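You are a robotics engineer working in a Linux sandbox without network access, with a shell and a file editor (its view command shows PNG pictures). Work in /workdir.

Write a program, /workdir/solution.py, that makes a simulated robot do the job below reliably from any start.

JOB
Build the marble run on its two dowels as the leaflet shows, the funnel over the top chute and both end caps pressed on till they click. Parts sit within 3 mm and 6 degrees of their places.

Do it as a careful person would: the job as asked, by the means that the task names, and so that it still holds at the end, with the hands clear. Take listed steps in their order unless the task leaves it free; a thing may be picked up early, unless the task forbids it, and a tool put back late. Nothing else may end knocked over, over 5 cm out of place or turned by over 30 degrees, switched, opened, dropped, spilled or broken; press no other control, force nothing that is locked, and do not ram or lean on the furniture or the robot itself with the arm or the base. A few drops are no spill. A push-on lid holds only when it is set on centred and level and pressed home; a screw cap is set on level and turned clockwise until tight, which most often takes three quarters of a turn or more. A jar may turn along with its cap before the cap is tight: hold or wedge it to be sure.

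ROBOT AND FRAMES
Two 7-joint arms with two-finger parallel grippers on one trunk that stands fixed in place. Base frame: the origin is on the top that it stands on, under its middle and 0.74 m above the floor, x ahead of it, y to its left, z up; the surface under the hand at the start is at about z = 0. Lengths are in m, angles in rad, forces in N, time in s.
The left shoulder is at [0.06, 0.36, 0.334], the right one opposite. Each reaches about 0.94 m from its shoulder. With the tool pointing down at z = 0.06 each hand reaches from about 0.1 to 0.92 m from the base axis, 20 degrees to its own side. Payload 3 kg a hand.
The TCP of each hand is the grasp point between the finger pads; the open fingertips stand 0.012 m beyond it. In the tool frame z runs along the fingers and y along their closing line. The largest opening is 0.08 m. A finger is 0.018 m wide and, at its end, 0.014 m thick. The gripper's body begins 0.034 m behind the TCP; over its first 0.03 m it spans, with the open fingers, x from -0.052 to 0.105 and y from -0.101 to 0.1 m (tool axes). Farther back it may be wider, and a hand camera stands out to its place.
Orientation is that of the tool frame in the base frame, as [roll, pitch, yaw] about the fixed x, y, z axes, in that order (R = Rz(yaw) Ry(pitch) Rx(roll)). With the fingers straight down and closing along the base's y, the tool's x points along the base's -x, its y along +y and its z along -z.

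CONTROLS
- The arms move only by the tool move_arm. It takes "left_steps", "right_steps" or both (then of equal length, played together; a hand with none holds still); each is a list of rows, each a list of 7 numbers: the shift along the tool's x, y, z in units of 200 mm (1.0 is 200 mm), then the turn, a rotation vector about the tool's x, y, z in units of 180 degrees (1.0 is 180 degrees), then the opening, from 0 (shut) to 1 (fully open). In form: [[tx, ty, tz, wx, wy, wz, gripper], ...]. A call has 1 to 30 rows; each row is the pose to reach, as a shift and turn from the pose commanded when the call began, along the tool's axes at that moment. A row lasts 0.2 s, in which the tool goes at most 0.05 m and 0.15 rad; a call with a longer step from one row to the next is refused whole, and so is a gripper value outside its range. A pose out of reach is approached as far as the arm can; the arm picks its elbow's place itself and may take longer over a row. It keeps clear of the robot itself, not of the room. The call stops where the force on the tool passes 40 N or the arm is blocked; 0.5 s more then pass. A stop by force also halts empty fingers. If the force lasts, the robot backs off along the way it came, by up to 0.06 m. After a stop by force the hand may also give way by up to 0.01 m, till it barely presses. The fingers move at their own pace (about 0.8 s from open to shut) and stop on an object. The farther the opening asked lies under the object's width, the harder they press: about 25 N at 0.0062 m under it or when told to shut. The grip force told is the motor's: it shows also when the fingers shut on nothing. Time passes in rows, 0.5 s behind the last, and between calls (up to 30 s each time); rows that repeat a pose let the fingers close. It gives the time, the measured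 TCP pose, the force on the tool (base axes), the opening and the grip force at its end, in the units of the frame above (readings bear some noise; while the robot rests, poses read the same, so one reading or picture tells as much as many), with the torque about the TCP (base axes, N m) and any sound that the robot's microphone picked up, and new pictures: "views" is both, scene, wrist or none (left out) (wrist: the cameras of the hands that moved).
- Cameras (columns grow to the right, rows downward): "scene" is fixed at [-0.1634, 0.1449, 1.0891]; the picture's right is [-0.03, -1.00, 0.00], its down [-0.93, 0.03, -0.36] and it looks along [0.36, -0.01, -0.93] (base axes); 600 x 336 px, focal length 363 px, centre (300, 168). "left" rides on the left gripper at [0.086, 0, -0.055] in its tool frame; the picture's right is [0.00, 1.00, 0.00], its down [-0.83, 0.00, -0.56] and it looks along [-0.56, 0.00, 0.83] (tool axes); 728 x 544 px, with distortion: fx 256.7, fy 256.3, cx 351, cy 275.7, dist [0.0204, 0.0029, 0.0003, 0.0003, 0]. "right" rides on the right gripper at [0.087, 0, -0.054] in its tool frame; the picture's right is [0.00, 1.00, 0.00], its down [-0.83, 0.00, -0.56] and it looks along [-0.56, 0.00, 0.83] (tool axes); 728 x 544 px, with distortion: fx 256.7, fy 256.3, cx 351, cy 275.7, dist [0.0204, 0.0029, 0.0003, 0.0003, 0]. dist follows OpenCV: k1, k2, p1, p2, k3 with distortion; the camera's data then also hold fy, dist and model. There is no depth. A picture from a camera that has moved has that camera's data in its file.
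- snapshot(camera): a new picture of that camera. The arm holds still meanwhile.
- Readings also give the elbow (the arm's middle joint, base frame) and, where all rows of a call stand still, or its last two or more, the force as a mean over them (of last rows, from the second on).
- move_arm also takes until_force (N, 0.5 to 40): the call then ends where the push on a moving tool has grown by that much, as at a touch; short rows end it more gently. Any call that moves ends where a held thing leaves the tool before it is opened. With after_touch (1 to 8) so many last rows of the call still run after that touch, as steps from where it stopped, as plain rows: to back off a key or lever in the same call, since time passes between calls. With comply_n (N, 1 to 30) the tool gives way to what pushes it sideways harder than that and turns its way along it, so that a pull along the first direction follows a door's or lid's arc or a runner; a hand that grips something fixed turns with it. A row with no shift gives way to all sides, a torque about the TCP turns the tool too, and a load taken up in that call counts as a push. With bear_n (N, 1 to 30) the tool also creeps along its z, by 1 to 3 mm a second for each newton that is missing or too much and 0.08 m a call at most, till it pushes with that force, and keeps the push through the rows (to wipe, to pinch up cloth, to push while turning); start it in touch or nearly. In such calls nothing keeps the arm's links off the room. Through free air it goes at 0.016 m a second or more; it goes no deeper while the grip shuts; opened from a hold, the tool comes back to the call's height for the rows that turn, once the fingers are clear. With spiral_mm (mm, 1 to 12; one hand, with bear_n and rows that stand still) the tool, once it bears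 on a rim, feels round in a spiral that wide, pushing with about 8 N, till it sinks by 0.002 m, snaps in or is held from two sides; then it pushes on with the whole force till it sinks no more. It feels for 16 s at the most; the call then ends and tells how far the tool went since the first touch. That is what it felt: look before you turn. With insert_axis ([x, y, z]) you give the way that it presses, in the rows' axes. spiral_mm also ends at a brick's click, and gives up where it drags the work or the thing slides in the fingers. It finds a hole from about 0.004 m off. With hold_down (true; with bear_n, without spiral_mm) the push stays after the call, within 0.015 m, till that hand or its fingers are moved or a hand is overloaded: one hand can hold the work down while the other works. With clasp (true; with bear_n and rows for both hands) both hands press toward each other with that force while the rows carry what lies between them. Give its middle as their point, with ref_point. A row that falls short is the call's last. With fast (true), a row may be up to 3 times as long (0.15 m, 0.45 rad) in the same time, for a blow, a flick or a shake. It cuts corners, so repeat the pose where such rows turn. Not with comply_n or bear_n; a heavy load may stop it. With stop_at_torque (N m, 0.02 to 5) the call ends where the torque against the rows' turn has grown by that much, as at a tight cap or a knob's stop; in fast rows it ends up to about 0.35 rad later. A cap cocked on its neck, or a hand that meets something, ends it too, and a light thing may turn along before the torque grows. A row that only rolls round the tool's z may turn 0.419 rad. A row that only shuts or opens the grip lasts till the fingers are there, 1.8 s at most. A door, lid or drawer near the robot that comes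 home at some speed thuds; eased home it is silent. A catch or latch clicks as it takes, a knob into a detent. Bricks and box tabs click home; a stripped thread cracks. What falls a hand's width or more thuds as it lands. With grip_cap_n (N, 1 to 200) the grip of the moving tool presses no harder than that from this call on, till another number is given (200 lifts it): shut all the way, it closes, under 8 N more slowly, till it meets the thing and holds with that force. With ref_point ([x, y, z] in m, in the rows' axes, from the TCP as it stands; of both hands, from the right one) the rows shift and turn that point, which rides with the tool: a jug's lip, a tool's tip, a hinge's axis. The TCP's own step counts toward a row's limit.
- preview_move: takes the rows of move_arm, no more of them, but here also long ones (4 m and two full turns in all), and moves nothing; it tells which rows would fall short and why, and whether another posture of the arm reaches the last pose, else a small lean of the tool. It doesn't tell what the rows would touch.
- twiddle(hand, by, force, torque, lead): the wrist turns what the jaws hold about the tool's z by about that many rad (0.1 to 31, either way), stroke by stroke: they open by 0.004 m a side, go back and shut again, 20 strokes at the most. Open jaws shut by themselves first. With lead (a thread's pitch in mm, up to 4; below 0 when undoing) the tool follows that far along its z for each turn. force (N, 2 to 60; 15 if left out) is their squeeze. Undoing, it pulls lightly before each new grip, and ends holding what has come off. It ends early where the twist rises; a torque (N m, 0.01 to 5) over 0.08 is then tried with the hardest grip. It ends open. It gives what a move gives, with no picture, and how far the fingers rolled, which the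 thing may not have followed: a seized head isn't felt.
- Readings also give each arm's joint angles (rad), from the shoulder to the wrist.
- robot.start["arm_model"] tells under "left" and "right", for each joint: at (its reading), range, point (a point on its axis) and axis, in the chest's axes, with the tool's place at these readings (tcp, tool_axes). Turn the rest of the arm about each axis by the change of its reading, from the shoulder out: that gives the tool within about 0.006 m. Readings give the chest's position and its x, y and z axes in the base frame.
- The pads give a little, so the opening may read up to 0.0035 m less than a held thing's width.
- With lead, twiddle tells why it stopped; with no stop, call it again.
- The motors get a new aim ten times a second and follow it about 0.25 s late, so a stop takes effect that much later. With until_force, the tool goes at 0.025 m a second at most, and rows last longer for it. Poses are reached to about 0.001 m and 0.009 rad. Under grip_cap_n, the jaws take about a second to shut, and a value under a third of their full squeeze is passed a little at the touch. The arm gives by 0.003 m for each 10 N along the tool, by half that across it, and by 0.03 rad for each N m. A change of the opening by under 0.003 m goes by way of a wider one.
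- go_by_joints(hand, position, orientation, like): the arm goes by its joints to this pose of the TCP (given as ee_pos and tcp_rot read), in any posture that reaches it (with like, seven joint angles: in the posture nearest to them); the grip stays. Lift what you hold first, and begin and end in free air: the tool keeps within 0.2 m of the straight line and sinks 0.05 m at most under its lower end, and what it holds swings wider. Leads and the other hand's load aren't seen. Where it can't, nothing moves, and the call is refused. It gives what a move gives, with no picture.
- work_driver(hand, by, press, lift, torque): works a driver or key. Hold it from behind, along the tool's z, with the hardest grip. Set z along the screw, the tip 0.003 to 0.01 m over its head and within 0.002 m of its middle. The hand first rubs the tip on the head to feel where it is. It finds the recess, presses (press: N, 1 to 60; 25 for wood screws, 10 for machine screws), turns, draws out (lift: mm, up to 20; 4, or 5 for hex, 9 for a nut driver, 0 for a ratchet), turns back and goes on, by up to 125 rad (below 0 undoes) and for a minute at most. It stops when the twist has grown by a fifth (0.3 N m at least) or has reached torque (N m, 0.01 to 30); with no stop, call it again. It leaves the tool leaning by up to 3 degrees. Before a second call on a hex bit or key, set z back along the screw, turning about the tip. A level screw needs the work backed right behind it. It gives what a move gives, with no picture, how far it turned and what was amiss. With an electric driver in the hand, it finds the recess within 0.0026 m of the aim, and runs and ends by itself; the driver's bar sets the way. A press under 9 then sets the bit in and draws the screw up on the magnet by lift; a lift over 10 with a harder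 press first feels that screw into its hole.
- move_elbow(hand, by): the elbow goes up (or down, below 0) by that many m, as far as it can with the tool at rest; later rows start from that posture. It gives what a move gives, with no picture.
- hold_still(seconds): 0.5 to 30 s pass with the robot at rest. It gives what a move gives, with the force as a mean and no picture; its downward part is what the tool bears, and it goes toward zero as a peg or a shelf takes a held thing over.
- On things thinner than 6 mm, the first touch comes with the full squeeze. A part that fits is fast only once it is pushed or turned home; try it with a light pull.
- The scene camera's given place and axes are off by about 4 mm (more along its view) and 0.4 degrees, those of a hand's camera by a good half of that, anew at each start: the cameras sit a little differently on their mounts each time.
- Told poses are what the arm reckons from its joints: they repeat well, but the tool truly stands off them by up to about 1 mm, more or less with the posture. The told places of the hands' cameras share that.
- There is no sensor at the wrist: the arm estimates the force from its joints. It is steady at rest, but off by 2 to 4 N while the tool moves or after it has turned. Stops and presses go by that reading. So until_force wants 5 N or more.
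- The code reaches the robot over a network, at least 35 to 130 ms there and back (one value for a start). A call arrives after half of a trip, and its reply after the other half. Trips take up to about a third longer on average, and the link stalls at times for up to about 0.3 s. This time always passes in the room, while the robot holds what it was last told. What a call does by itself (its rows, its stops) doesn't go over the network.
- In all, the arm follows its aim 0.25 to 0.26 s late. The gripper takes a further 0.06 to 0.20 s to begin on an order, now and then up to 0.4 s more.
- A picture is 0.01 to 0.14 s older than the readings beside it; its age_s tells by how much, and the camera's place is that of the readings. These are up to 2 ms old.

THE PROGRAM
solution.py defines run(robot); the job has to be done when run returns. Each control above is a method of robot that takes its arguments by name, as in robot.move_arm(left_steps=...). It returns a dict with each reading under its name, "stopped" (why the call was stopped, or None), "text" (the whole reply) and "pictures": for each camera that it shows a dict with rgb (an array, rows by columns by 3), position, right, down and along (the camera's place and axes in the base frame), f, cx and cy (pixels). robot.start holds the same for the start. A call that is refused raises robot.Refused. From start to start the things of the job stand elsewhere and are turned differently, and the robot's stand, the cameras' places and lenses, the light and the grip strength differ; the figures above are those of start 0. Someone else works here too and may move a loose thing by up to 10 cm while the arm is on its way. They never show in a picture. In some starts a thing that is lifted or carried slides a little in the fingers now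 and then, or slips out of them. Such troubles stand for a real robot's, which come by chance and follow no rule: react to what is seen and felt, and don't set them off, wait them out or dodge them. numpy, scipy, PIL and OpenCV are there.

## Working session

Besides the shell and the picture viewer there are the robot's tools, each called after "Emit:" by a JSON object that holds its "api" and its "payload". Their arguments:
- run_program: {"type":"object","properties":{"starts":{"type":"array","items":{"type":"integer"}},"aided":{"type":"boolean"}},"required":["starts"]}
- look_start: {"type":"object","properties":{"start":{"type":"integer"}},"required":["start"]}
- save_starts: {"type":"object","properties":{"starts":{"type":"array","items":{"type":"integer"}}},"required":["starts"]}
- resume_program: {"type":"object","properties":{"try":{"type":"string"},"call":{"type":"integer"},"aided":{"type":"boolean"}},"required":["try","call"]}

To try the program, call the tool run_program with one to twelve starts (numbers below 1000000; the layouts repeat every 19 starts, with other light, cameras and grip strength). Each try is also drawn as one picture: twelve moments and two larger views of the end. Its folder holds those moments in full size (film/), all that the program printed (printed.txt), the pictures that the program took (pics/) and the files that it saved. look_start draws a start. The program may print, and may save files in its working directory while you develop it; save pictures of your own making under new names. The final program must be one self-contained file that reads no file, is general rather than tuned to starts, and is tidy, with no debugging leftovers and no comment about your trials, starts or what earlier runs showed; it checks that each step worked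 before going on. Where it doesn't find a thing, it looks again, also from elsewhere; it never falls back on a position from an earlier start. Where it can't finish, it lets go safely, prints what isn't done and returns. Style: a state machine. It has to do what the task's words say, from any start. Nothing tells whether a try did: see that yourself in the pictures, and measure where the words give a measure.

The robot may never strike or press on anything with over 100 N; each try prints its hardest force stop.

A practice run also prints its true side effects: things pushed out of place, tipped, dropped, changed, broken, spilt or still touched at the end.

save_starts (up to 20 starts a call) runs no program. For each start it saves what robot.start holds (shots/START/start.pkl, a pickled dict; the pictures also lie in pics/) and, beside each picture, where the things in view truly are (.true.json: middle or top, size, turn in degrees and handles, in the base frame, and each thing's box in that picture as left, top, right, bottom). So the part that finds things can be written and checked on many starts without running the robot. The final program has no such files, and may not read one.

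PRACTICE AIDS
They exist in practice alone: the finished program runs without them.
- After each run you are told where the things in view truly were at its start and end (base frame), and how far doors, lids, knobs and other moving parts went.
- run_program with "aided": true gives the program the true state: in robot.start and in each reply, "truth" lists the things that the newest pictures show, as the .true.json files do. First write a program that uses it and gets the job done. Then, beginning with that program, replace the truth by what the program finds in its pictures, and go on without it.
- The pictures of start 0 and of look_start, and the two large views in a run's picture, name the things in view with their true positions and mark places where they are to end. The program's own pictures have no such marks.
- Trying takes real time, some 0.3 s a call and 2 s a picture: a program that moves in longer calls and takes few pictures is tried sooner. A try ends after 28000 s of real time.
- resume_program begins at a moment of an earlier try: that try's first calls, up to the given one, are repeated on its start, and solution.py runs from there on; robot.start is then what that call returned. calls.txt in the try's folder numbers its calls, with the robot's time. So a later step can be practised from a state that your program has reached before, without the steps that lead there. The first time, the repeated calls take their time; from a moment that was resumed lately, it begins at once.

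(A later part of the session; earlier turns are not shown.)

```bash
cd /workdir/dev; cat src/90_machine.py; cat notes.py rec.py build.sh exp.sh
```

```text
# ------------------------------------------------------------------ the state machine

# From where each hand looks over the table: x, y (m), yaw and pitch (degrees).
LOOKOUTS = {"right": [(0.48, 0.06, 190, -15), (0.29, 0.10, 200, -25), (0.22, -0.05, 180, -20), (0.44, -0.06, 290, -10),
                      (0.31, -0.18, 250, -25), (0.44, -0.18, 170, -25), (0.50, -0.38, 180, -12), (0.37, -0.38, 150, -25)],
            "left": [(0.30, 0.66, 200, -25), (0.46, 0.63, 180, -20), (0.36, 0.50, 180, -28), (0.49, 0.40, 170, -15),
                     (0.47, 0.20, 120, -10), (0.37, 0.28, 70, -5), (0.29, 0.16, 180, -25)]}
HOVER = 22              # mm over its entry at which a part is sized up
RETRY_SHIFTS = np.array([(0, 0, 0), (0, 0, 0), (1.5, 0, 0), (-1.5, 0, 0), (0, 1.5, 0), (0, -1.5, 0)]) * MM
PATIENCE = 4            # troubles borne in one step


class Builder:
    """Each state is a method that returns the next state."""

    def __init__(self, robot):
        self.robot = robot
        self.arms = [Arm(robot, "left"), Arm(robot, "right")]
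        self.arm = self.base = self.clutter = self.plan = self.held = None
        self.loose, self.doubted, self.later = [], [], {}
        self.final = self.offered = False
        self.done = self.surveys = self.setbacks = self.misses = 0

    @property
    def step(self):
        return LEAFLET[self.done]

    @property
    def stack(self):
        return built(self.base, self.done)

    def other(self, arm):
        return self.arms[arm is self.arms[0]]

    def relief(self, arm, without, done, loose=None):
        parts = [self.base, *built(self.base, done), *(self.loose if loose is None else loose)]
        return Relief(np.vstack([self.clutter, robot_points(arm, self.other(arm)),
                                 *(part.skin for part in parts if part is not without)]), self.base)

    def begin(self):
        for self.arm in self.arms:       # back from under the window sill
            self.arm.move(shifted(self.arm.aim, min(0.5 - self.arm.aim[0, 3], 0) * X))
        return self.survey

    def engage(self, arm):
        """Make one arm the working one and get the other out of its way."""
        self.arm = self.other(arm)
        self.arm.park()
        self.arm = arm

    def survey(self):
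        views, shift = [], turn(2.4 * self.surveys * Z) @ X * [0.015, 0.04, 0] * (self.surveys > 0)
        self.surveys += 1
        for arm in sorted(self.arms, key=lambda arm: arm.parked):
            self.engage(arm)
            arm.opening = FULL_OPENING
            spots = [pose(shift + [x, y, TRAVEL_Z], tool_down(yaw * DEG, pitch * DEG))
                     for x, y, yaw, pitch in LOOKOUTS[arm.side]]
            own = [arm.look(arm.sweep([T]) if count else arm.way_to(T)) for count, T in enumerate(spots)]
            if self.base is None:
                calibrate(arm, own)
            views += own
        return self.take_stock(views)

    def take_stock(self, views):
        bases = [rated(guess, best_views(guess, views, 8), loose_leeway(guess), built(guess, self.done))
                 for guess in guess_base(views) + [self.base] * bool(self.base)]
        for part in bases: note("found", part)  # dev
        base = max(bases, key=lambda base: base.score, default=Part(BASE, None))
        if base.score < FAIR:
            raise Trouble("the base is not to be seen")
        self.base, self.loose, self.later = base, [], {}
        if self.surveys == 1: self.done = max([0] + [n + 1 for n in range(11) if self.seated(n, views).score > 0.42])  # dev
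        placed = self.offered and self.seated(self.done, views).score > FAIR
        note("seated", self.seated(self.done, views))  # dev
        stack = built(base, self.done + placed)
        for shape, count in Counter(step.shape for step in LEAFLET[len(stack):]).items():
            self.loose += find(shape, count, views, stack, self.doubted)
        self.clutter = np.vstack([apart_from(map_clutter(views), [base, *stack, *self.loose]), *map_leaflets(views)])
        for part in self.loose: note("found", part)  # dev
        return self.advance if placed else self.choose

    def seated(self, number, views):
        """One step's part as the views show it at its place."""
        *below, part = built(self.base, number + 1)
        spread = leeway((0.7, 0.7, 1.5), (0.3, 0.3, 4 * (part.shape is FUNNEL)))
        return rated(part, best_views(part, views, 8), spread, [self.base, *below, *self.stack[number + 1:]])

    def around(self, part):
        """What may hide a part."""
        return [other for other in [MAST_PLATE, self.base, *self.stack, *self.loose] if other is not part]

    def direct(self, part, done=None, loose=None):
        done = self.done if done is None else done
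        return cheapest(best_plan(arm, part, self.relief(arm, part, done, loose), goals_on_base(self.base, LEAFLET[done]))
                        for arm in self.arms)

    def detour(self, part, loose=None):
        return cheapest(best_plan(arm, part, relief, goals_on_table(part.shape, relief))
                        for arm in self.arms for relief in [self.relief(arm, part, self.done, loose)])

    def cost_later(self, part):
        """How hard a part will be to take at the last step that can use it."""
        last = max(number for number, step in enumerate(LEAFLET) if step.shape is part.shape)
        if part not in self.later:
            self.later[part] = min(self.direct(part, last, []).cost, 25)
        return self.later[part]

    def choose(self):
        wanted = [part for part in self.loose if part.shape is self.step.shape]
        if not wanted:
            raise Trouble(f"no {self.step.shape.name} is to be seen")
        others = [part for part in self.loose if part not in wanted]
        plan = min(map(self.direct, wanted), key=lambda plan: plan.cost - 0.9 * self.cost_later(plan.part))
        self.final = bool(plan)
        plan = plan or cheapest(map(self.detour, wanted))
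        if not plan:        # clear away a neighbour that is in the hand's way
            wish = cheapest(self.detour(part, []) for part in wanted)
            if wish:
                hand = apply(wish.pick, np.vstack([HAND, fingers(grip_opening(wish.part.shape))]))
                plan = cheapest(self.detour(part) for part in self.loose if part is not wish.part
                                and Relief(part.skin, self.base).clearance(hand, sideways=True) < 6 * MM)
        elif self.step.shape is CHUTE:      # first fetch out what the growing run would shut in
            fetch = cheapest(self.detour(part) for part in others if self.cost_later(part) > 12
                             and self.detour(part, []).cost < self.cost_later(part) - 5)
            plan, self.final = fetch or plan, self.final and not fetch
        if not plan:
            raise Trouble(f"no way to take the {self.step.shape.name}")
        self.plan = plan
        note("STEP", self.done, "" if self.final else "DETOUR", self.plan)  # dev
        return self.approach

    def approach(self):
        plan, arm, part = self.plan, self.plan.arm, self.plan.part
        self.engage(arm)
        arm.opening = grip_opening(part.shape) + 20 * MM
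        arm.follow(arm.way_to(at_height(plan.pick, TRAVEL_Z)))
        arm.straighten()
        if not arm.can_follow(arm.line(plan.pick, 0.025) + arm.line(arm.aim, 0.025, plan.pick)):
            arm.refused.append(plan.pick)
            raise Trouble(f"the {arm.side} arm can't get at the {part.shape.name} that way", self.choose)
        view = arm.look(arm.line(at_height(plan.pick, max(plan.pick[2, 3] + 0.05, 0.1))))
        seen = refound(Part(part.shape, plan.source), [view], loose_leeway(part, height=0.7), self.around(part))
        note("close", seen, (seen.middle - plan.part.middle) / MM)  # dev
        if seen.score < FAIR or norm(seen.middle - part.middle) > 7 * MM:
            self.doubted.append(part)
            raise Trouble(f"the {part.shape.name} is not where it was seen")
        plan.pick[:2, 3] += (seen.middle - part.middle)[:2]
        part.pose = plan.source = seen.pose
        return self.grasp

    def grasp(self):
        plan, arm, shape = self.plan, self.arm, self.plan.part.shape
        arm.opening = grip_opening(shape)
        arm.move(shifted(plan.pick, 0.028 * Z), step=0.015, rest=3)
        if arm.lower(plan.pick, 0.004) > 4 * MM:
            arm.refused.append(plan.pick)
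            raise Trouble(f"the fingers met something on their way round the {shape.name}")
        note("at pick", (arm.pose - plan.pick)[:3, 3] / MM, arm.width / MM)  # dev
        arm.grip(0)
        note("grip", arm.width / MM, arm.force)  # dev
        if abs(arm.width - grip_width(shape) + MM) > 3.5 * MM:
            arm.grip(max(arm.width + 5 * MM, grip_opening(shape)))
            raise Trouble(f"the fingers missed the {shape.name}")
        held = inverse(arm.pose) @ plan.part.pose
        self.held = shifted(held, -held[1, 3] * Y * (shape is not CHUTE))
        arm.move(shifted(arm.aim, 0.03 * Z), step=0.008)
        self.misses = 0
        return self.carry if self.final else self.set_down

    def check_hold(self):
        if not self.arm.holding:
            raise Trouble(f"the {self.plan.part.shape.name} has slipped")

    def in_hand(self, view):
        """The held part as a picture shows it."""
        self.check_hold()
        shape = self.plan.part.shape
        expected = Part(shape, view.tool @ self.held)
        spread = leeway((4, 0.7, 4), (0.7, 6, 0 if shape.round else 0.7 if shape is CHUTE else 5))
        part = fit(expected, [view], spread * [1, 1, 1, 0.3, 0.02, 1])
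        for scale in (1, 3):
            slid = fit(search(expected, [view], spread * [scale, 1, scale, 1, scale, 1]), [view], spread * [1, 1, 1, 1, 0.3, 1])
            note("   slid?", part.score, slid.score, rotvec((inverse(expected.pose) @ slid.pose)[:3, :3]) / DEG)  # dev
            part = slid if slid.score > part.score + 0.04 * (scale > 1 or shape.round) else part
        change = inverse(expected.pose) @ part.pose  # dev
        note("in hand", part, change[:3, 3] / MM, rotvec(change[:3, :3]) / DEG, self.arm.width / MM)  # dev
        if part.score < FAIR:
            raise Trouble(f"the {shape.name} sits awry in the fingers", self.put_aside)
        self.held = inverse(view.tool) @ part.pose
        return part

    def retarget(self, goals):
        """Aim at the goal that suits the part as it now sits in the fingers. Tells whether there is one."""
        plan, arm = self.plan, self.arm
        (ends, costs, twists), = rate_goals(arm, plan.part.shape, [inverse(self.held)],
                                            self.relief(arm, plan.part, self.done), goals)
        costs += 0.3 * np.abs(twists - arm.chain.twist(arm.aim))
        if costs.min(initial=np.inf) == np.inf:
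            return False
        plan.goal = ends[costs.argmin()]
        return True

    def put_aside(self):
        plan = self.plan
        if not self.retarget(goals_on_table(plan.part.shape, self.relief(self.arm, plan.part, self.done))):
            plan.goal = plan.source
        self.set_down()
        return self.survey

    def set_down(self):
        plan, arm = self.plan, self.arm
        down = plan.goal @ inverse(self.held)
        arm.follow(arm.way_to(shifted(down, 0.03 * Z)))
        self.check_hold()
        arm.lower(down, 0.003)
        self.let_go()
        view = arm.look(arm.line(shifted(arm.aim, 0.07 * Z), 0.015))
        part = Part(plan.part.shape, plan.goal)
        part = refound(part, [view], loose_leeway(part, height=0.7), self.around(plan.part))
        note("set down", part)  # dev
        if part.score < FAIR:
            raise Trouble(f"the {part.shape.name} did not stay as it was set down")
        self.loose[self.loose.index(plan.part)] = part
        return self.choose

    def let_go(self):
        self.arm.grip(grip_opening(self.plan.part.shape))
        self.held = None

    def tool_at(self, height):
        """The tool's pose that has the held part over its place at a height."""
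        place = shifted(self.base.pose @ self.step.at(height), RETRY_SHIFTS[self.misses])
        if self.step.shape.round:
            place = pose(place[:3, 3], self.plan.goal[:3, :3])
        return place @ inverse(self.held)

    def vantages(self, over):
        """Poses near the one over the part's place from which the camera sees the dowels."""
        if self.step.shape is CUP:
            return [over]
        back = -0.06 * unit(np.cross(over[:3, 1], -Z))
        groups = [[x * X for x in np.linspace(far, 0, 4)] for far in (-0.13, 0.11)] if self.step.shape is CHUTE \
            else [[0.03 * Z + share * back for share in (1, 0.5, -0.5, 0)], [0 * X]]
        relief, spots = self.relief(self.arm, self.plan.part, self.done), []
        for shifts in groups:
            poses = np.array([shifted(over, shift) for shift in shifts])
            costs = np.minimum(pose_costs(self.arm, poses, 0, relief, -np.inf), 99)
            spots.append(poses[np.argmax(costs < min(costs[-1] + 3, 90))] if costs.min() < 90 else over)
        return spots

    def carry(self):
        plan, arm, step = self.plan, self.arm, self.step
        self.offered = True
        spots = self.vantages(self.tool_at(step.entries[0] + HOVER))
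        views = [arm.look(arm.line(T) if count or self.misses else arm.way_to(T)) for count, T in enumerate(spots)]
        part = self.in_hand(views[-1])
        slide = inverse(plan.source) @ plan.pick @ self.held
        if (norm(slide[:3, 3]) > 5 * MM or norm(rotvec(slide[:3, :3])[:2]) > 4 * DEG) and not self.retarget(plan.goals):
            raise Trouble(f"the {step.shape.name} has slid too far in the fingers", self.put_aside)
        flat = Part(BASE, at_height(self.base.pose, 0))
        base = fit(flat, views, leeway((3, 3, 1), (0.3, 0.3, 1)), [part, *self.stack])
        note("base", base, (base.pose - self.base.pose)[:3, 3] / MM)  # dev
        if base.score < FAIR:
            raise Trouble("the base is not where it was", self.put_aside)
        tip, level = step.at(step.entries[0])[:3, 3], turn(heading(base.pose[:3, 0]) * Z)
        self.base = Part(BASE, pose(apply(base.pose, tip) - level @ tip, level))
        note("level", self.base)  # dev
        return self.insert

    def insert(self):
        arm, step = self.arm, self.step
        arm.move(self.tool_at(step.entries[0] + HOVER), rest=1)
        arm.sounds = ""
        for entry in step.entries:
            depth = min(7, entry - step.seat + 1)
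            arm.move(self.tool_at(entry + 10), step=0.012)
            arm.move(self.tool_at(entry + 4), step=0.006, rest=3)
            short = arm.lower(self.tool_at(entry - depth), 0.0015)
            note("entry", short / MM, (arm.pose - arm.aim)[:3, 3] / MM, arm.force)  # dev
            if step.shape is CHUTE:     # it would sooner turn in the fingers than push back
                tilt = self.in_hand(arm.look()).pose[2, 0]
                short += abs(tilt) * SPAN / 2
            if short > 0.55 * depth * MM:
                raise Trouble(f"the {step.shape.name} did not go on")
        short = arm.lower(self.tool_at(step.release), 0.005)
        note("down", short / MM, (arm.pose - self.tool_at(step.release))[:3, 3] / MM, arm.force)  # dev
        if short > 4 * MM:
            raise Trouble(f"the {step.shape.name} stuck on its way down")
        self.let_go()
        return self.verify

    def verify(self):
        arm, views = self.arm, []
        for spot in (shifted(arm.aim, 0.04 * Z), arm.in_aisle(arm.aim)):
            views.append(arm.look(arm.way_to(spot) if views else arm.line(spot)))
            note("verify", self.seated(self.done, views[-1:]))  # dev
            if self.seated(self.done, views[-1:]).score > FAIR:
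                return self.advance
        raise Trouble(f"the {self.step.shape.name} is not to be seen at its place")

    @property
    def clicked(self):
        return self.arm.sounds.rfind("snap") > self.arm.sounds.rfind("pop")

    def advance(self):
        if self.step.shape is CAP and not self.clicked:
            return self.press
        self.loose = [part for part in self.loose if part is not self.plan.part]
        self.done += 1
        self.setbacks, self.offered, self.arm.sounds = 0, False, ""
        return self.choose if self.done < len(LEAFLET) else self.finish

    def press(self):
        """Push the cap home with the shut fingertips, which can't pull it off again."""
        arm = self.plan.arm
        self.engage(arm)
        home = apply(self.base.pose @ self.step.at(self.step.seat), (CAP.high[2] + FINGER[:, 2].max()) * Z)
        over = arm.upright(home + 0.03 * Z, arm.chain.twist(self.plan.goal @ inverse(self.plan.source) @ self.plan.pick))
        arm.opening = 0
        arm.follow(arm.way_to(over))
        for depth in range(-6, 24, 2):
            arm.move(pose(home - depth * MM * Z, over[:3, :3]), step=0.006 if depth < -4 else 0.001, rest=2)
            note("press", depth, (arm.pose[:3, 3] - home) / MM, arm.force)  # dev
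            if self.clicked or arm.force[2] > 30:
                break
        arm.move(over, step=0.005)
        arm.grip(grip_opening(CAP))
        if not self.clicked:
            raise Trouble("the end cap did not click")
        return self.advance

    def recover(self):
        """Get clear after a trouble; then try again with what is held, or look round."""
        arm = self.arm
        if arm.holding and self.held is None:
            self.let_go()
        arm.grip(arm.opening)       # shut fingers close on nothing if the part is gone
        if not arm.holding:
            self.held = None
            arm.move(at_height(arm.aim, TRAVEL_Z), step=0.02)
            return self.survey
        if not self.final or self.misses + 1 == len(RETRY_SHIFTS):
            return self.put_aside
        self.misses += 1
        arm.move(at_height(arm.aim, TRAVEL_Z), step=0.01)
        return self.carry

    def finish(self):
        self.arm.park()
        print("The marble run is built.")

    def give_up(self):
        print("Not done:", ", ".join(step.shape.name for step in LEAFLET[self.done:]))


def run(robot):
    builder = Builder(robot)
    state = builder.begin
    while state:
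        try:
            state = state()
        except (Trouble, robot.Refused) as trouble:
            print("Trouble:", trouble.args[0])
            builder.setbacks += 1
            state = builder.give_up if builder.setbacks > PATIENCE else (*trouble.args[1:], builder.recover)[0]


# ---- development notes
_KIND = {'catch cup': CUP, 'short spacer': SHORT, 'medium spacer': MEDIUM, 'long spacer': LONG, 'marble chute': CHUTE, 'marble funnel': FUNNEL, 'red end cap': CAP, 'marble run base': BASE}
REC = None
def tool_text(T):
    yaw = heading(T[:3, 1]) + np.pi / 2
    return f"{np.round(T[:3, 3] / MM).astype(int)} yaw {yaw / DEG % 360:.0f} pitch {-rotvec(tool_down(yaw).T @ T[:3, :3])[1] / DEG:.0f}"
def _say(a):
    if isinstance(a, Part):
        e = Rotation.from_matrix(a.pose[:3, :3]).as_euler('xyz') / DEG
        s = f"{a.shape.name} {np.round(a.middle / MM, 1)} {np.round(e, 1)} sc {a.score:.2f}"
        T = [t for t in (REC and REC.truth or []) if _KIND.get(t['name']) is a.shape]
        if T:
            t = min(T, key=lambda t: norm(t['centre'] - a.middle)); s += f" <err {np.round((a.middle - t['centre']) / MM, 1)} y{t['yaw']:.0f} t{t['tilt']}>"
        return s
    if isinstance(a, Plan):
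        return f"{a.arm.side} {a.part.shape.name} cost {a.cost:.1f} pick {tool_text(a.pick)} grasp {tool_text(inverse(a.source) @ a.pick)} to {tool_text(a.goal @ inverse(a.source) @ a.pick)}"
    return f"{a:.2f}" if isinstance(a, float) else str(a)
def note(*a): print(f"[{REC.n if REC else ''}]", *map(_say, a), flush=True)


# ---- development recorder
import pickle as _pk, time as _time
class _Rec:
    def __init__(s, r):
        s._r = r; s.start = r.start; s.Refused = r.Refused; s._f = open('log.pkl', 'wb'); s.n = 0
        s._put('start', {}, r.start); s.truth = r.start.get('truth')
    def _put(s, name, kw, rep):
        d = dict(rep); d['pictures'] = {k: {a: b for a, b in v.items() if a != 'rgb'} for k, v in rep.get('pictures', {}).items()}
        _pk.dump((name, kw, d), s._f); s._f.flush()
    def __getattr__(s, name):
        def call(**kw):
            s.n += 1
            try: rep = getattr(s._r, name)(**kw)
            except s._r.Refused as e:
                s._put(name, kw, {'refused': str(e)}); print(f'  [{s.n}] REFUSED', name, e); raise
            s._put(name, kw, rep); s.truth = rep.get('truth') or s.truth
            extra = [l for l in rep['text'].split('\n') if not l.startswith(('left_', 'right_', 'chest', 'time_s', 'left joints', 'right joints', 'stops so far', 'taken'))]
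            if extra: print(f'  [{s.n}]', name, ' | '.join(extra)[:260])
            return rep
        return call
_run = run
def run(robot):
    global REC
    np.set_printoptions(precision=1, suppress=True, linewidth=200)
    REC = _Rec(robot); t = _time.time()
    try: _run(REC)
    except Exception:
        import traceback, sys; traceback.print_exc(limit=-3, file=sys.stdout)
    finally:
        print('real', round(_time.time() - t), 'cpu', round(_time.process_time())); print(' ' * 2500)
#!/bin/sh
cd /workdir/dev; cat src/*.py notes.py rec.py > ../solution.py; python -m py_compile ../solution.py && echo built
#!/bin/sh
cd /workdir/dev; cat src/*.py $1 notes.py rec.py > ../solution.py; python -m py_compile ../solution.py && echo built
```

```bash
cd /workdir/dev; ls; cat dv.py; cat t11.py t18.py two.sh tr.sh seg.sh; ls /workdir /workdir/tries 2>/dev/null | head -60; df -h /workdir | tail -1
```

```text
all_layouts.txt
ba.py
build.sh
cache
dv.py
exp.sh
exp_cap.py
exp_room.py
exp_survey.py
fix005.npy
g0.py
g1.py
g2.py
g3.py
g4.py
g5.py
layouts.pkl
lg.py
mini.py
mounts.pkl
notes.py
pr.sh
rec.py
seg.sh
src
src_v1
st.py
t1.py
t10.py
t11.py
t12.py
t13.py
t14.py
t15.py
t16.py
t17.py
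t18.py
t2.py
t3.py
t4.py
t5.py
t6.py
t7.py
t8.py
t9.py
tr.sh
two.sh
vw.py
# dev helpers on top of the real code
import glob,pickle,time,os
_here=os.path.dirname(os.path.abspath(__file__))
for _f in sorted(glob.glob(_here+'/src/*.py')): exec(compile(open(_f).read(),_f,'exec'))
exec(open(_here+'/notes.py').read())
import lg
np.set_printoptions(precision=2,suppress=True,linewidth=200)
class FakeArm(Arm):
    def __init__(s,side,start=None):
        s.side=side; s.mount=np.eye(4); s.reply=start; s.parked=False
        if start: s.chain=Chain(start,side); s.aim=s.pose
def mkview(p,r,arm):
    arm.reply=r; return View(p,arm)
def load_views(d,first=1):
    P=lg.pics(d); st=P[0][3]; arms={s:FakeArm(s,st) for s in ('left','right')}; vs=[]; L=lg.load(d)
    for i,c,p,r in P:
        if i>=first and c!='scene':
            j=i
            while c+'_ee_pos' not in L[j][2]: j-=1
            v=mkview(lg.rgb(p),L[j][2],arms[c]); v.call=i; vs.append(v)
    return vs,arms,st
def show(v,parts,P=None,half=None,out=400,others=(),gain=1.3,draw=True):
    if P is None: P=parts[0].middle
    if half is None: half=norm(parts[0].shape.high-parts[0].shape.low)*0.6
    e=v.camera[:3,3]; z=P-e; dist=norm(z); z=z/dist; x=unit(np.cross(z,Z)); y=np.cross(z,x)
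    g=(np.arange(out)+0.5)/out*2-1
    uv=v.project(P+half*(g[None,:,None]*x+g[:,None,None]*y)).astype(np.float32)
    im=np.clip(cv2.remap(v.rgb[:,:,::-1].copy(),uv,None,cv2.INTER_CUBIC)*gain,0,255).astype(np.uint8)
    for p in parts if draw else ():
        q=apply(p.pose,v.edges(p,others)[:,:3])-e; s=dist/(q@z)
        for u,w in np.c_[(q@x*s/half+1)/2*out-.5,(q@y*s/half+1)/2*out-.5]:
            if abs(u)<1e4 and abs(w)<1e4: cv2.circle(im,(int(round(u*16)),int(round(w*16))),16,(255,0,255) if p.shape.colour in('green','teal') else (0,255,0),-1,cv2.LINE_AA,4)
    return im
def grid(ims,n,name='/tmp/a.png'):
    ims=list(ims)
    while len(ims)%n: ims.append(ims[0]*0)
    cv2.imwrite(name,np.vstack([np.hstack(ims[k:k+n]) for k in range(0,len(ims),n)]))
def label(im,t):
    cv2.putText(im,t,(3,14),0,0.45,(0,0,0),3); cv2.putText(im,t,(3,14),0,0.45,(0,255,255),1); return im
def desc(p):
    e=Rotation.from_matrix(p.pose[:3,:3]).as_euler('xyz')/DEG
    return f"{p.shape.name:13s} {np.round(p.pose[:3,3]/MM,1)} {np.round(e,1)} {p.score:.2f}"
def views005():
    out=pickle.load(open(_here+'/../runs/005_start0/views.pkl','rb')); x=np.load(_here+'/fix005.npy'); a=FakeArm('right'); a.mount=nudged(np.eye(4),x[:6])
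    vs=[mkview(r['pictures']['right'],r,a) for n,r in out]
    for v,e in zip(vs,x[6:].reshape(-1,6)): v.told=pose(v.told[:3,3]+e[:3],turn(e[3:])@v.told[:3,:3])
    return vs
def rundir(k): return glob.glob(f'{_here}/../runs/0[01][089]_start{k+19}')[0]
def truth_of(d):
    out={}
    for n,kw,r in lg.load(d):
        for t in r.get('truth') or []:
            if 'centre' in t: out.setdefault((t['name'],tuple(t['centre'])),t)
    return list(out.values())
def layout(k):
    f=f'{_here}/layouts.pkl'
    if not os.path.exists(f):
        import json
        L=[]
        for j in range(19):
            T={(t['name'],tuple(t['centre'])):t for t in truth_of(rundir(j))}
            L.append(list(T.values()))
        pickle.dump(L,open(f,'wb'))
    return pickle.load(open(f,'rb'))[k%19]
KIND={'catch cup':CUP,'short spacer':SHORT,'medium spacer':MEDIUM,'long spacer':LONG,'marble chute':CHUTE,'marble funnel':FUNNEL,'red end cap':CAP,'marble run base':BASE}
def true_part(t):
    s=KIND[t['name']]; R=turn(t['yaw']*DEG*Z)@turn(t['tilt']*DEG*Y*(-1 if s is CHUTE else 1))
    return Part(s,pose(np.array(t['centre'])-R@s.middle,R))
def true_parts(k): return [true_part(t) for t in layout(k) if t['name'] in KIND]
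def survey_views(k):
    vs,arms,st=load_views(rundir(k)); M=pickle.load(open(_here+'/mounts.pkl','rb'))
    for s,a in arms.items(): a.mount=M.get((k,s),np.eye(4))
    return vs,arms,st
def why(b,part=None):
    step=b.step; shape=step.shape
    for part in [part] if part else [p for p in b.loose if p.shape is shape]:
      for arm in b.arms:
        rel=b.relief(arm,part); turns=spins(15) if shape.round else [np.eye(4)]; o=''
        for G,c in grasps(shape):
            P=[lifted_off(T,part) for s in turns for T in [part.pose@s@G] if T[2,2]<-.45 and abs(T[2,1])<.4]
            if not P: continue
            Q=b.base.pose@step.at(step.release)@np.array(turns)@G; op=grip_opening(shape)
            o+=f"\n  {tool_text(G)}: pick {pose_costs(arm,np.array(P),op,rel,0).min():.1f} ({max(rel.clearance(apply(T,HAND)) for T in P)*1000:.0f},{max(rel.clearance(apply(T,fingers(op)),0) for T in P)*1000:.0f}) place {pose_costs(arm,Q,op,rel,-.002).min():.1f} ({max(rel.clearance(apply(T,HAND)) for T in Q)*1000:.0f})"
        print(arm.side,desc(part),o)
def relief_pic(rel):
    H=rel.grown[::-1,::-1,0]; im=cv2.applyColorMap(np.clip(H*2000+10,0,255).astype(np.uint8),cv2.COLORMAP_TURBO); im[H==0]=0; return im
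def sub(f,a,b):
    s=open(f).read(); assert s.count(a)==1,(f,a,s.count(a)); open(f,'w').write(s.replace(a,b,1))
SHAPES=[BASE,CHUTE,FUNNEL,CUP,CAP,SHORT,MEDIUM,LONG]
class R_: pass
def new_survey_dir(k):
    for d in sorted(glob.glob(f'{_here}/../runs/*_start*')):
        n,s=os.path.basename(d).split('_start')
        if int(n)>=12 and s.isdigit() and int(s)%19==k and len(glob.glob(d+'/pics/*.png'))>=18: return d
def offline(k,fresh=False):
    """a Builder with the true parts of a layout and the mapped clutter"""
    f=f'{_here}/cache/clutter{k}.pkl'; os.makedirs(_here+'/cache',exist_ok=True); tp=true_parts(k)
    if fresh or not os.path.exists(f):
        vs,arms,st=any_survey(k)
        low=map_clutter(vs); leaf=np.vstack(map_leaflets(vs)); fun=find(FUNNEL,1,vs); st=dict(st); st['pictures']={}
        pickle.dump((low,leaf,st,[p.pose for p in fun]),open(f,'wb'))
    low,leaf,st,fun=pickle.load(open(f,'rb'))
    r=R_(); r.start=st; b=Builder(r); b.base=[p for p in tp if p.shape is BASE][0]; b.loose=[]
    for p in tp:
        if p.shape is FUNNEL and fun: p.pose=fun[0]
        if p.shape is not BASE and not any(norm(p.middle-o.middle)<.005 for o in b.loose): b.loose.append(p)
    b.clutter=np.vstack([apart_from(low,tp),leaf]); return b
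def dir_survey(d):
    vs,arms,st=load_views(d); f=d+'/mounts.pkl'
    if not os.path.exists(f):
        for a in arms.values(): calibrate(a,[v for v in vs[:15] if v.arm is a])
        pickle.dump({s:a.mount for s,a in arms.items()},open(f,'wb'))
    for s,m in pickle.load(open(f,'rb')).items(): arms[s].mount=m
    return vs,arms,st
def any_survey(k):
    d=new_survey_dir(k)
    if not d: return survey_views(k)
    vs,arms,st=dir_survey(d); return vs[:15],arms,st
def pic_at(d,call):
    for i,c,p,r in lg.pics(f'{_here}/../runs/{d}'):
        if i==call and c!='scene': return label(cv2.imread(p['file']),f'{d} {call}')
def view_at(d,call):
    d=f'{_here}/../runs/{d}'; L=lg.load(d); f=d+'/mounts.pkl'; P=[x for x in lg.pics(d) if x[1]!='scene' and x[0]>0]; arms={s:FakeArm(s,L[0][2]) for s in('left','right')}
    if not os.path.exists(f):
        vs=[mkview(lg.rgb(p),r,arms[c]) for i,c,p,r in P[:15]]
        for a in arms.values(): calibrate(a,[v for v in vs if v.arm is a])
        pickle.dump({s:a.mount for s,a in arms.items()},open(f,'wb'))
    for s,m in pickle.load(open(f,'rb')).items(): arms[s].mount=m
    out=[]
    for i,c,p,r in P:
        if (i in call if hasattr(call,'__iter__') else i==call):
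            v=mkview(lg.rgb(p),r,arms[c]); v.call=i; v.truth=[true_part(t) for t in r.get('truth') or [] if t['name'] in KIND]; out.append(v)
    return out if hasattr(call,'__iter__') else out[0]
def track(d,name,a,b):
    L=lg.load(f'{_here}/../runs/{d}')
    for i in range(a,b+1):
        n,kw,r=L[i]
        s='left' if 'left_steps' in kw else 'right'
        if n!='move_arm': continue
        T=pose(r[s+'_ee_pos'],Rotation.from_euler('xyz',r[s+'_tcp_rot']).as_matrix()); c=[t for t in r.get('truth') or [] if name in t['name']]
        t=min(c,key=lambda t:norm(t['centre']-T[:3,3])) if c else None
        print(i,r['time_s'],np.round(T[:3,3]*1000,1),r[s+'_force'],'w',r[s+'_gripper_width'],r[s+'_gripper_force'],t and (np.round(np.array(t['centre'])*1000).tolist(),t['yaw'],t['tilt'],np.round(apply(inverse(T),t['centre'])*1000,1).tolist()),r.get('heard',''))
import dv
from dv import *
import sys
dv.note=lambda *a:None
for k in map(int,sys.argv[1:]):
    b=offline(k); o=f'{k:2d}'; t=time.time(); n=0
    try:
      while b.done<13 and n<22:
        b.choose(); p=b.plan; b.loose.remove(p.part); n+=1
        if b.final: b.done+=1; o+=f' {p.part.shape.name[:2]}{p.arm.side[0].upper()}{p.cost:.0f}'
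        else: b.loose.append(Part(p.part.shape,p.goal)); o+=f' [{p.part.shape.name[:2]}{p.arm.side[0].upper()}{p.cost:.0f}>{p.goal[0,3]*1000:.0f},{p.goal[1,3]*1000:.0f}]'
    except Trouble as e: o+=' FAIL '+str(e)
    print(o,f'{time.time()-t:.0f}s',flush=True)
# chute costs: each chute x each step x arm
from dv import *
import sys
for k in map(int,sys.argv[1:]):
    b=offline(k); o=f'{k:2d} base {np.round(b.base.middle[:2]/MM)}'
    for p in sorted([p for p in b.loose if p.shape is CHUTE],key=lambda p:p.middle[1]):
        o+=f' | {p.middle[0]/MM:.0f},{p.middle[1]/MM:.0f} y{heading(p.pose[:3,0])/DEG:.0f}:'
        for n in (3,6,9):
            o+=' '+'/'.join(f"{best_plan(a,p,b.relief(a,p,n),goals_on_base(b.base,LEAFLET[n])).cost:.0f}".replace('inf','-') for a in b.arms)
    print(o,flush=True)
#!/bin/bash
export OMP_NUM_THREADS=1 OPENBLAS_NUM_THREADS=1; s=$1; shift; n=$(( ($#+1)/2 ))
(python $s "${@:1:$n}" > /tmp/o1 2>&1 & python $s "${@:$((n+1))}" > /tmp/o2 2>&1; wait); cat /tmp/o1 /tmp/o2
#!/bin/bash
# tr.sh run-prefix [lines before] : troubles and outcome
for d in /workdir/runs/$1*; do echo "== $(basename $d)"; grep -v -E '^ *$|slid\?|\] found|every row|\] seated' $d/printed.txt | grep -E -B${2:-0} --no-group-separator "^Trouble|^Not done|^The marble|Error|^real" | cut -c1-${W:-170}; done
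#!/bin/bash
# seg.sh rundir from to
grep -v -E '^ *$|slid\?|\] found|every row|\] seated|\] level' /workdir/runs/$1/printed.txt | awk -v a=$2 -v b=$3 '{if (match($0,/^ *\[[0-9]+\]/)) {s=substr($0,RSTART,RLENGTH); gsub(/[^0-9]/,"",s); n=s+0} if(n>=a&&n<=b) print}' | sed 's/the force on the tool changed by as much as was asked.*/TOUCH/; s/; the commanded pose is now the measured one//' | cut -c1-${W:-200}
/workdir:
__pycache__
dev
pics
runs
shots
solution.py
start0
/dev/vda        252G  2.6G   79G   4% /
```

```bash
cd /workdir/dev; time ./two.sh t11.py 0 1 2 3 4 5 6 7 8 9 10 12 13 14 15 16 17 18; ls ../shots | head -30; ls ../runs | tr '\n' ' '
```

```text
 0 [cuL8>175,-35] cuL7 meR0 shR4 chL3 shR0 loR1 chR10 loR8 shL0 chL5 fuL4 enR5 enL6 18s
 1 cuL6 meL0 shL1 chL17 shL1 loL0 chL3 loR0 shL5 chL5 fuL3 enR0 enL10 16s
 2 cuL6 meR1 shR2 chR9 shR6 loL0 chL6 loR1 shL4 chL2 fuR3 enR0 enL7 17s
 3 cuL15 meL1 shR2 [enR10>135,145] chL17 shL12 loR3 chL24 loL1 shR8 FAIL no way to take the chute 14s
 4 cuL6 meL1 shL2 chR5 shL3 loL0 chR6 loL0 shL6 chR1 fuR3 enR0 enL1 18s
 5 cuL7 meL0 shR3 chL5 shR5 loL0 chL6 loR1 shL2 chR5 fuL3 enR0 enL1 17s
 6 cuL6 meL1 shL1 [enR1>215,105] chR9 shR3 loL0 chL3 loL0 shL0 chL3 fuL3 enR0 enR0 21s
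 7 cuL9 meR1 shR1 chR9 shR1 loL0 chR6 [fuL0>193,-62] [fuL0>193,-62] [fuL0>193,-62] [fuL0>193,-62] [fuL0>193,-62] [fuL0>193,-62] [fuL0>193,-62] [fuL0>193,-62] [fuL0>193,-62] [fuL0>193,-62] [fuL0>193,-62] [fuL0>193,-62] [fuL0>193,-62] [fuL0>193,-62] [fuL0>193,-62] 59s
 8 cuL7 meL1 shR0 chL4 shL1 loL0 chR9 loR0 shR2 chR3 fuR9 enR1 enL5 18s
 9 cuR16 meL2 shL1 chL34 shL3 loR0 chR12 loL1 shL4 chR18 fuR3 enR1 enR1 18s
10 cuR23 meL1 shL2 chL7 shR1 loL0 chL11 loL0 shL6 chR5 fuL4 enR1 enL3 15s
12 cuL10 meL1 shR0 chL10 shR1 loL0 chR2 loL1 shL1 chR5 fuR6 enR0 enL0 18s
13 cuL14 meR0 shL1 chR8 shR2 loL0 chL3 loL2 shR0 chL5 FAIL no way to take the funnel 15s
14 cuL6 meL1 shL1 chR8 shL1 loL0 chR5 loR1 shL1 chR1 fuL4 enR2 enL0 19s
15 cuL6 meL0 shL2 [fuL6>190,-127] chR8 shR1 loL0 chL8 loL1 shR4 chR1 fuL3 enR2 enL1 19s
16 cuR27 meL3 shL1 chL14 shR4 loR0 FAIL no way to take the chute 11s
17 [cuL7>195,-155] cuL6 meR0 shR4 chR14 shL1 loR0 chR9 loR0 shL7 chR5 fuR2 enL1 enL5 16s
18 cuL13 meR1 shL1 chR4 shL8 loR1 chL1 loL0 shL6 chL8 fuR4 enR0 enL0 15s
0
1
10
11
12
13
14
15
16
17
18
2
3
4
5
6
7
8
9
002_start3 003_start0 004_start0 005_start0 006_start0 007_start0 008_start19 009_start20 009_start21 009_start22 009_start23 009_start24 009_start25 009_start26 009_start27 009_start28 010_start29 010_start30 010_start31 010_start32 010_start33 010_start34 010_start35 010_start36 010_start37 011_start30 012_start19 012_start21 012_start23 013_start23 013_start4 014_start19 014_start23 014_start4 015_start23 016_start23 017_start38 017_start39 017_start40 017_start41 017_start42 017_start43 017_start44 017_start45 017_start46 017_start47 
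real	3m17.728s
user	5m36.343s
sys	0m6.828s
```

```bash
cd /workdir/dev; ls ../shots/16/pics; python -c "
import cv2,numpy as np
ims=[]
for k in (16,3,9,7,13,10):
    im=cv2.imread(f'../shots/{k}/pics/000_scene.png'); im=cv2.resize(im[40:270,90:470],None,fx=2,fy=2,interpolation=cv2.INTER_CUBIC); cv2.putText(im,str(k),(5,25),0,0.8,(0,255,255),2); ims.append(im)
cv2.imwrite('/tmp/a.png',np.vstack([np.hstack(ims[i:i+2]) for i in (0,2,4)]))
"; cat all_layouts.txt | head -60
```

```text
000_left.json
000_left.png
000_left.true.json
000_right.json
000_right.png
000_right.true.json
000_scene.json
000_scene.png
000_scene.true.json
--- 0 [0.3772, 0.4942, 0.2873] [3.142, 0.0, 3.14] [0.4847, 0.0175, 0.3498] [-3.141, 0.0, 3.142] [-0.1634  0.1449  1.0891] [-0.0, -0.0001, 0.3341]
   catch cup [0.094, -0.013, 0.009] 116.0 0 [0.03, 0.03, 0.018]
   chute rest [0.369, 0.334, 0.022] -83.0 0 [0.13, 0.26, 0.044]
   long spacer [0.587, -0.21, 0.036] -59.0 0 [0.02, 0.02, 0.072]
   long spacer [0.598, -0.151, 0.036] -106.0 0 [0.02, 0.02, 0.072]
   marble chute [0.369, 0.334, 0.034] -173.0 0 [0.246, 0.028, 0.044]
   marble chute [0.375, 0.287, 0.034] -173.0 0 [0.246, 0.028, 0.044]
   marble chute [0.412, 0.471, 0.013] -12.0 7 [0.246, 0.028, 0.044]
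   marble funnel [0.246, -0.156, 0.018] -53.0 14 [0.082, 0.052, 0.038]
   marble run base [0.365, 0.095, 0.123] -90.0 0 [0.28, 0.11, 0.246]
   marble run leaflet [0.629, 0.095, 0.133] -90.0 0 [0.42, 0.193, 0.265]
   medium spacer [0.196, 0.07, 0.024] 163.0 0 [0.02, 0.02, 0.048]
   red end cap [0.467, 0.05, 0.007] 144.0 0 [0.028, 0.028, 0.013]
   red end cap [0.477, 0.12, 0.007] 174.0 0 [0.028, 0.028, 0.013]
   short spacer [0.224, 0.147, 0.012] 57.0 0 [0.02, 0.02, 0.024]
   short spacer [0.266, -0.015, 0.012] -46.0 0 [0.02, 0.02, 0.024]
   short spacer [0.502, -0.029, 0.012] 147.0 0 [0.02, 0.02, 0.024]
--- 1 [0.4037, 0.537, 0.2781] [-3.142, 0.0, 3.141] [0.6318, 0.0758, 0.2443] [3.141, 0.0, 3.141] [-0.0948 -0.0062  0.8937] [0.0, -0.0003, 0.3341]
   catch cup [0.253, 0.066, 0.009] 34.0 0 [0.03, 0.03, 0.018]
   chute rest [0.38, 0.272, 0.022] -90.0 0 [0.13, 0.26, 0.044]
   long spacer [0.341, -0.269, 0.036] 90.0 0 [0.02, 0.02, 0.072]
   long spacer [0.572, -0.194, 0.036] -51.0 0 [0.02, 0.02, 0.072]
   marble chute [0.38, 0.224, 0.034] -180.0 0 [0.246, 0.028, 0.044]
   marble chute [0.38, 0.272, 0.034] -180.0 0 [0.246, 0.028, 0.044]
   marble chute [0.446, 0.381, 0.013] 3.0 7 [0.246, 0.028, 0.044]
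   marble funnel [0.222, -0.218, 0.016] -140.0 18 [0.082, 0.052, 0.038]
   marble run base [0.365, 0.045, 0.123] -90.0 0 [0.28, 0.11, 0.246]
   marble run leaflet [0.622, 0.095, 0.133] -90.0 0 [0.42, 0.193, 0.265]
   medium spacer [0.278, -0.101, 0.024] -56.0 0 [0.02, 0.02, 0.048]
   red end cap [0.239, 0.146, 0.007] 159.0 0 [0.028, 0.028, 0.013]
   red end cap [0.461, 0.068, 0.007] 101.0 0 [0.028, 0.028, 0.013]
   short spacer [0.13, -0.098, 0.012] 94.0 0 [0.02, 0.02, 0.024]
   short spacer [0.47, -0.003, 0.012] -109.0 0 [0.02, 0.02, 0.024]
   short spacer [0.561, -0.216, 0.009] 41.0 90 [0.02, 0.02, 0.024]
--- 2 [0.4013, 0.5386, 0.2594] [-3.142, 0.0, -3.142] [0.527, 0.0818, 0.3176] [3.142, 0.0, -3.14] [0.0593 0.1742 1.0229] [-0.0001, -0.0002, 0.3342]
   catch cup [0.226, 0.089, 0.009] -26.0 0 
   chute rest [0.358, 0.304, 0.022] -74.0 0 
   long spacer [0.287, -0.165, 0.04] 151.0 0 
   long spacer [0.484, -0.076, 0.036] 172.0 0 
   marble chute [0.306, 0.385, 0.017] -6.0 9 
   marble chute [0.358, 0.304, 0.034] -164.0 0 
   marble chute [0.371, 0.258, 0.034] -164.0 0 
   marble funnel [0.129, -0.065, 0.014] -141.0 14 
   marble run base [0.365, 0.045, 0.123] -90.0 0 [0.28, 0.11, 0.246]
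   marble run leaflet [0.623, 0.051, 0.133] -91.0 0 
   medium spacer [0.435, -0.129, 0.024] 90.0 0 
   red end cap [0.259, 0.023, 0.007] 60.0 0 
   red end cap [0.469, 0.016, 0.007] -172.0 0 
   short spacer [0.474, 0.166, 0.012] -139.0 0 
   short spacer [0.478, 0.063, 0.012] 104.0 0 
   short spacer [0.486, 0.115, 0.012] -126.0 0 
--- 3 [0.3602, 0.4551, 0.2855] [3.141, 0.0, 3.142] [0.5545, 0.0766, 0.3255] [3.142, 0.0, -3.141] [0.0053 1.1335 0.6189] [0.0001, -0.0, 0.3341]
   catch cup [0.256, 0.334, 0.009] -60.0 0 
   chute rest [0.251, 0.571, 0.022] -89.0 0 
   long spacer [0.468, 0.385, 0.036] 159.0 0 
   long spacer [0.599, 0.092, 0.036] 172.0 0 
   marble chute [0.182, 0.674, 0.016] -161.0 15 
   marble chute [0.251, 0.571, 0.034] -179.0 0 
   marble chute [0.252, 0.523, 0.034] -179.0 0 
   marble funnel [0.283, 0.096, 0.023] 69.0 0 
```

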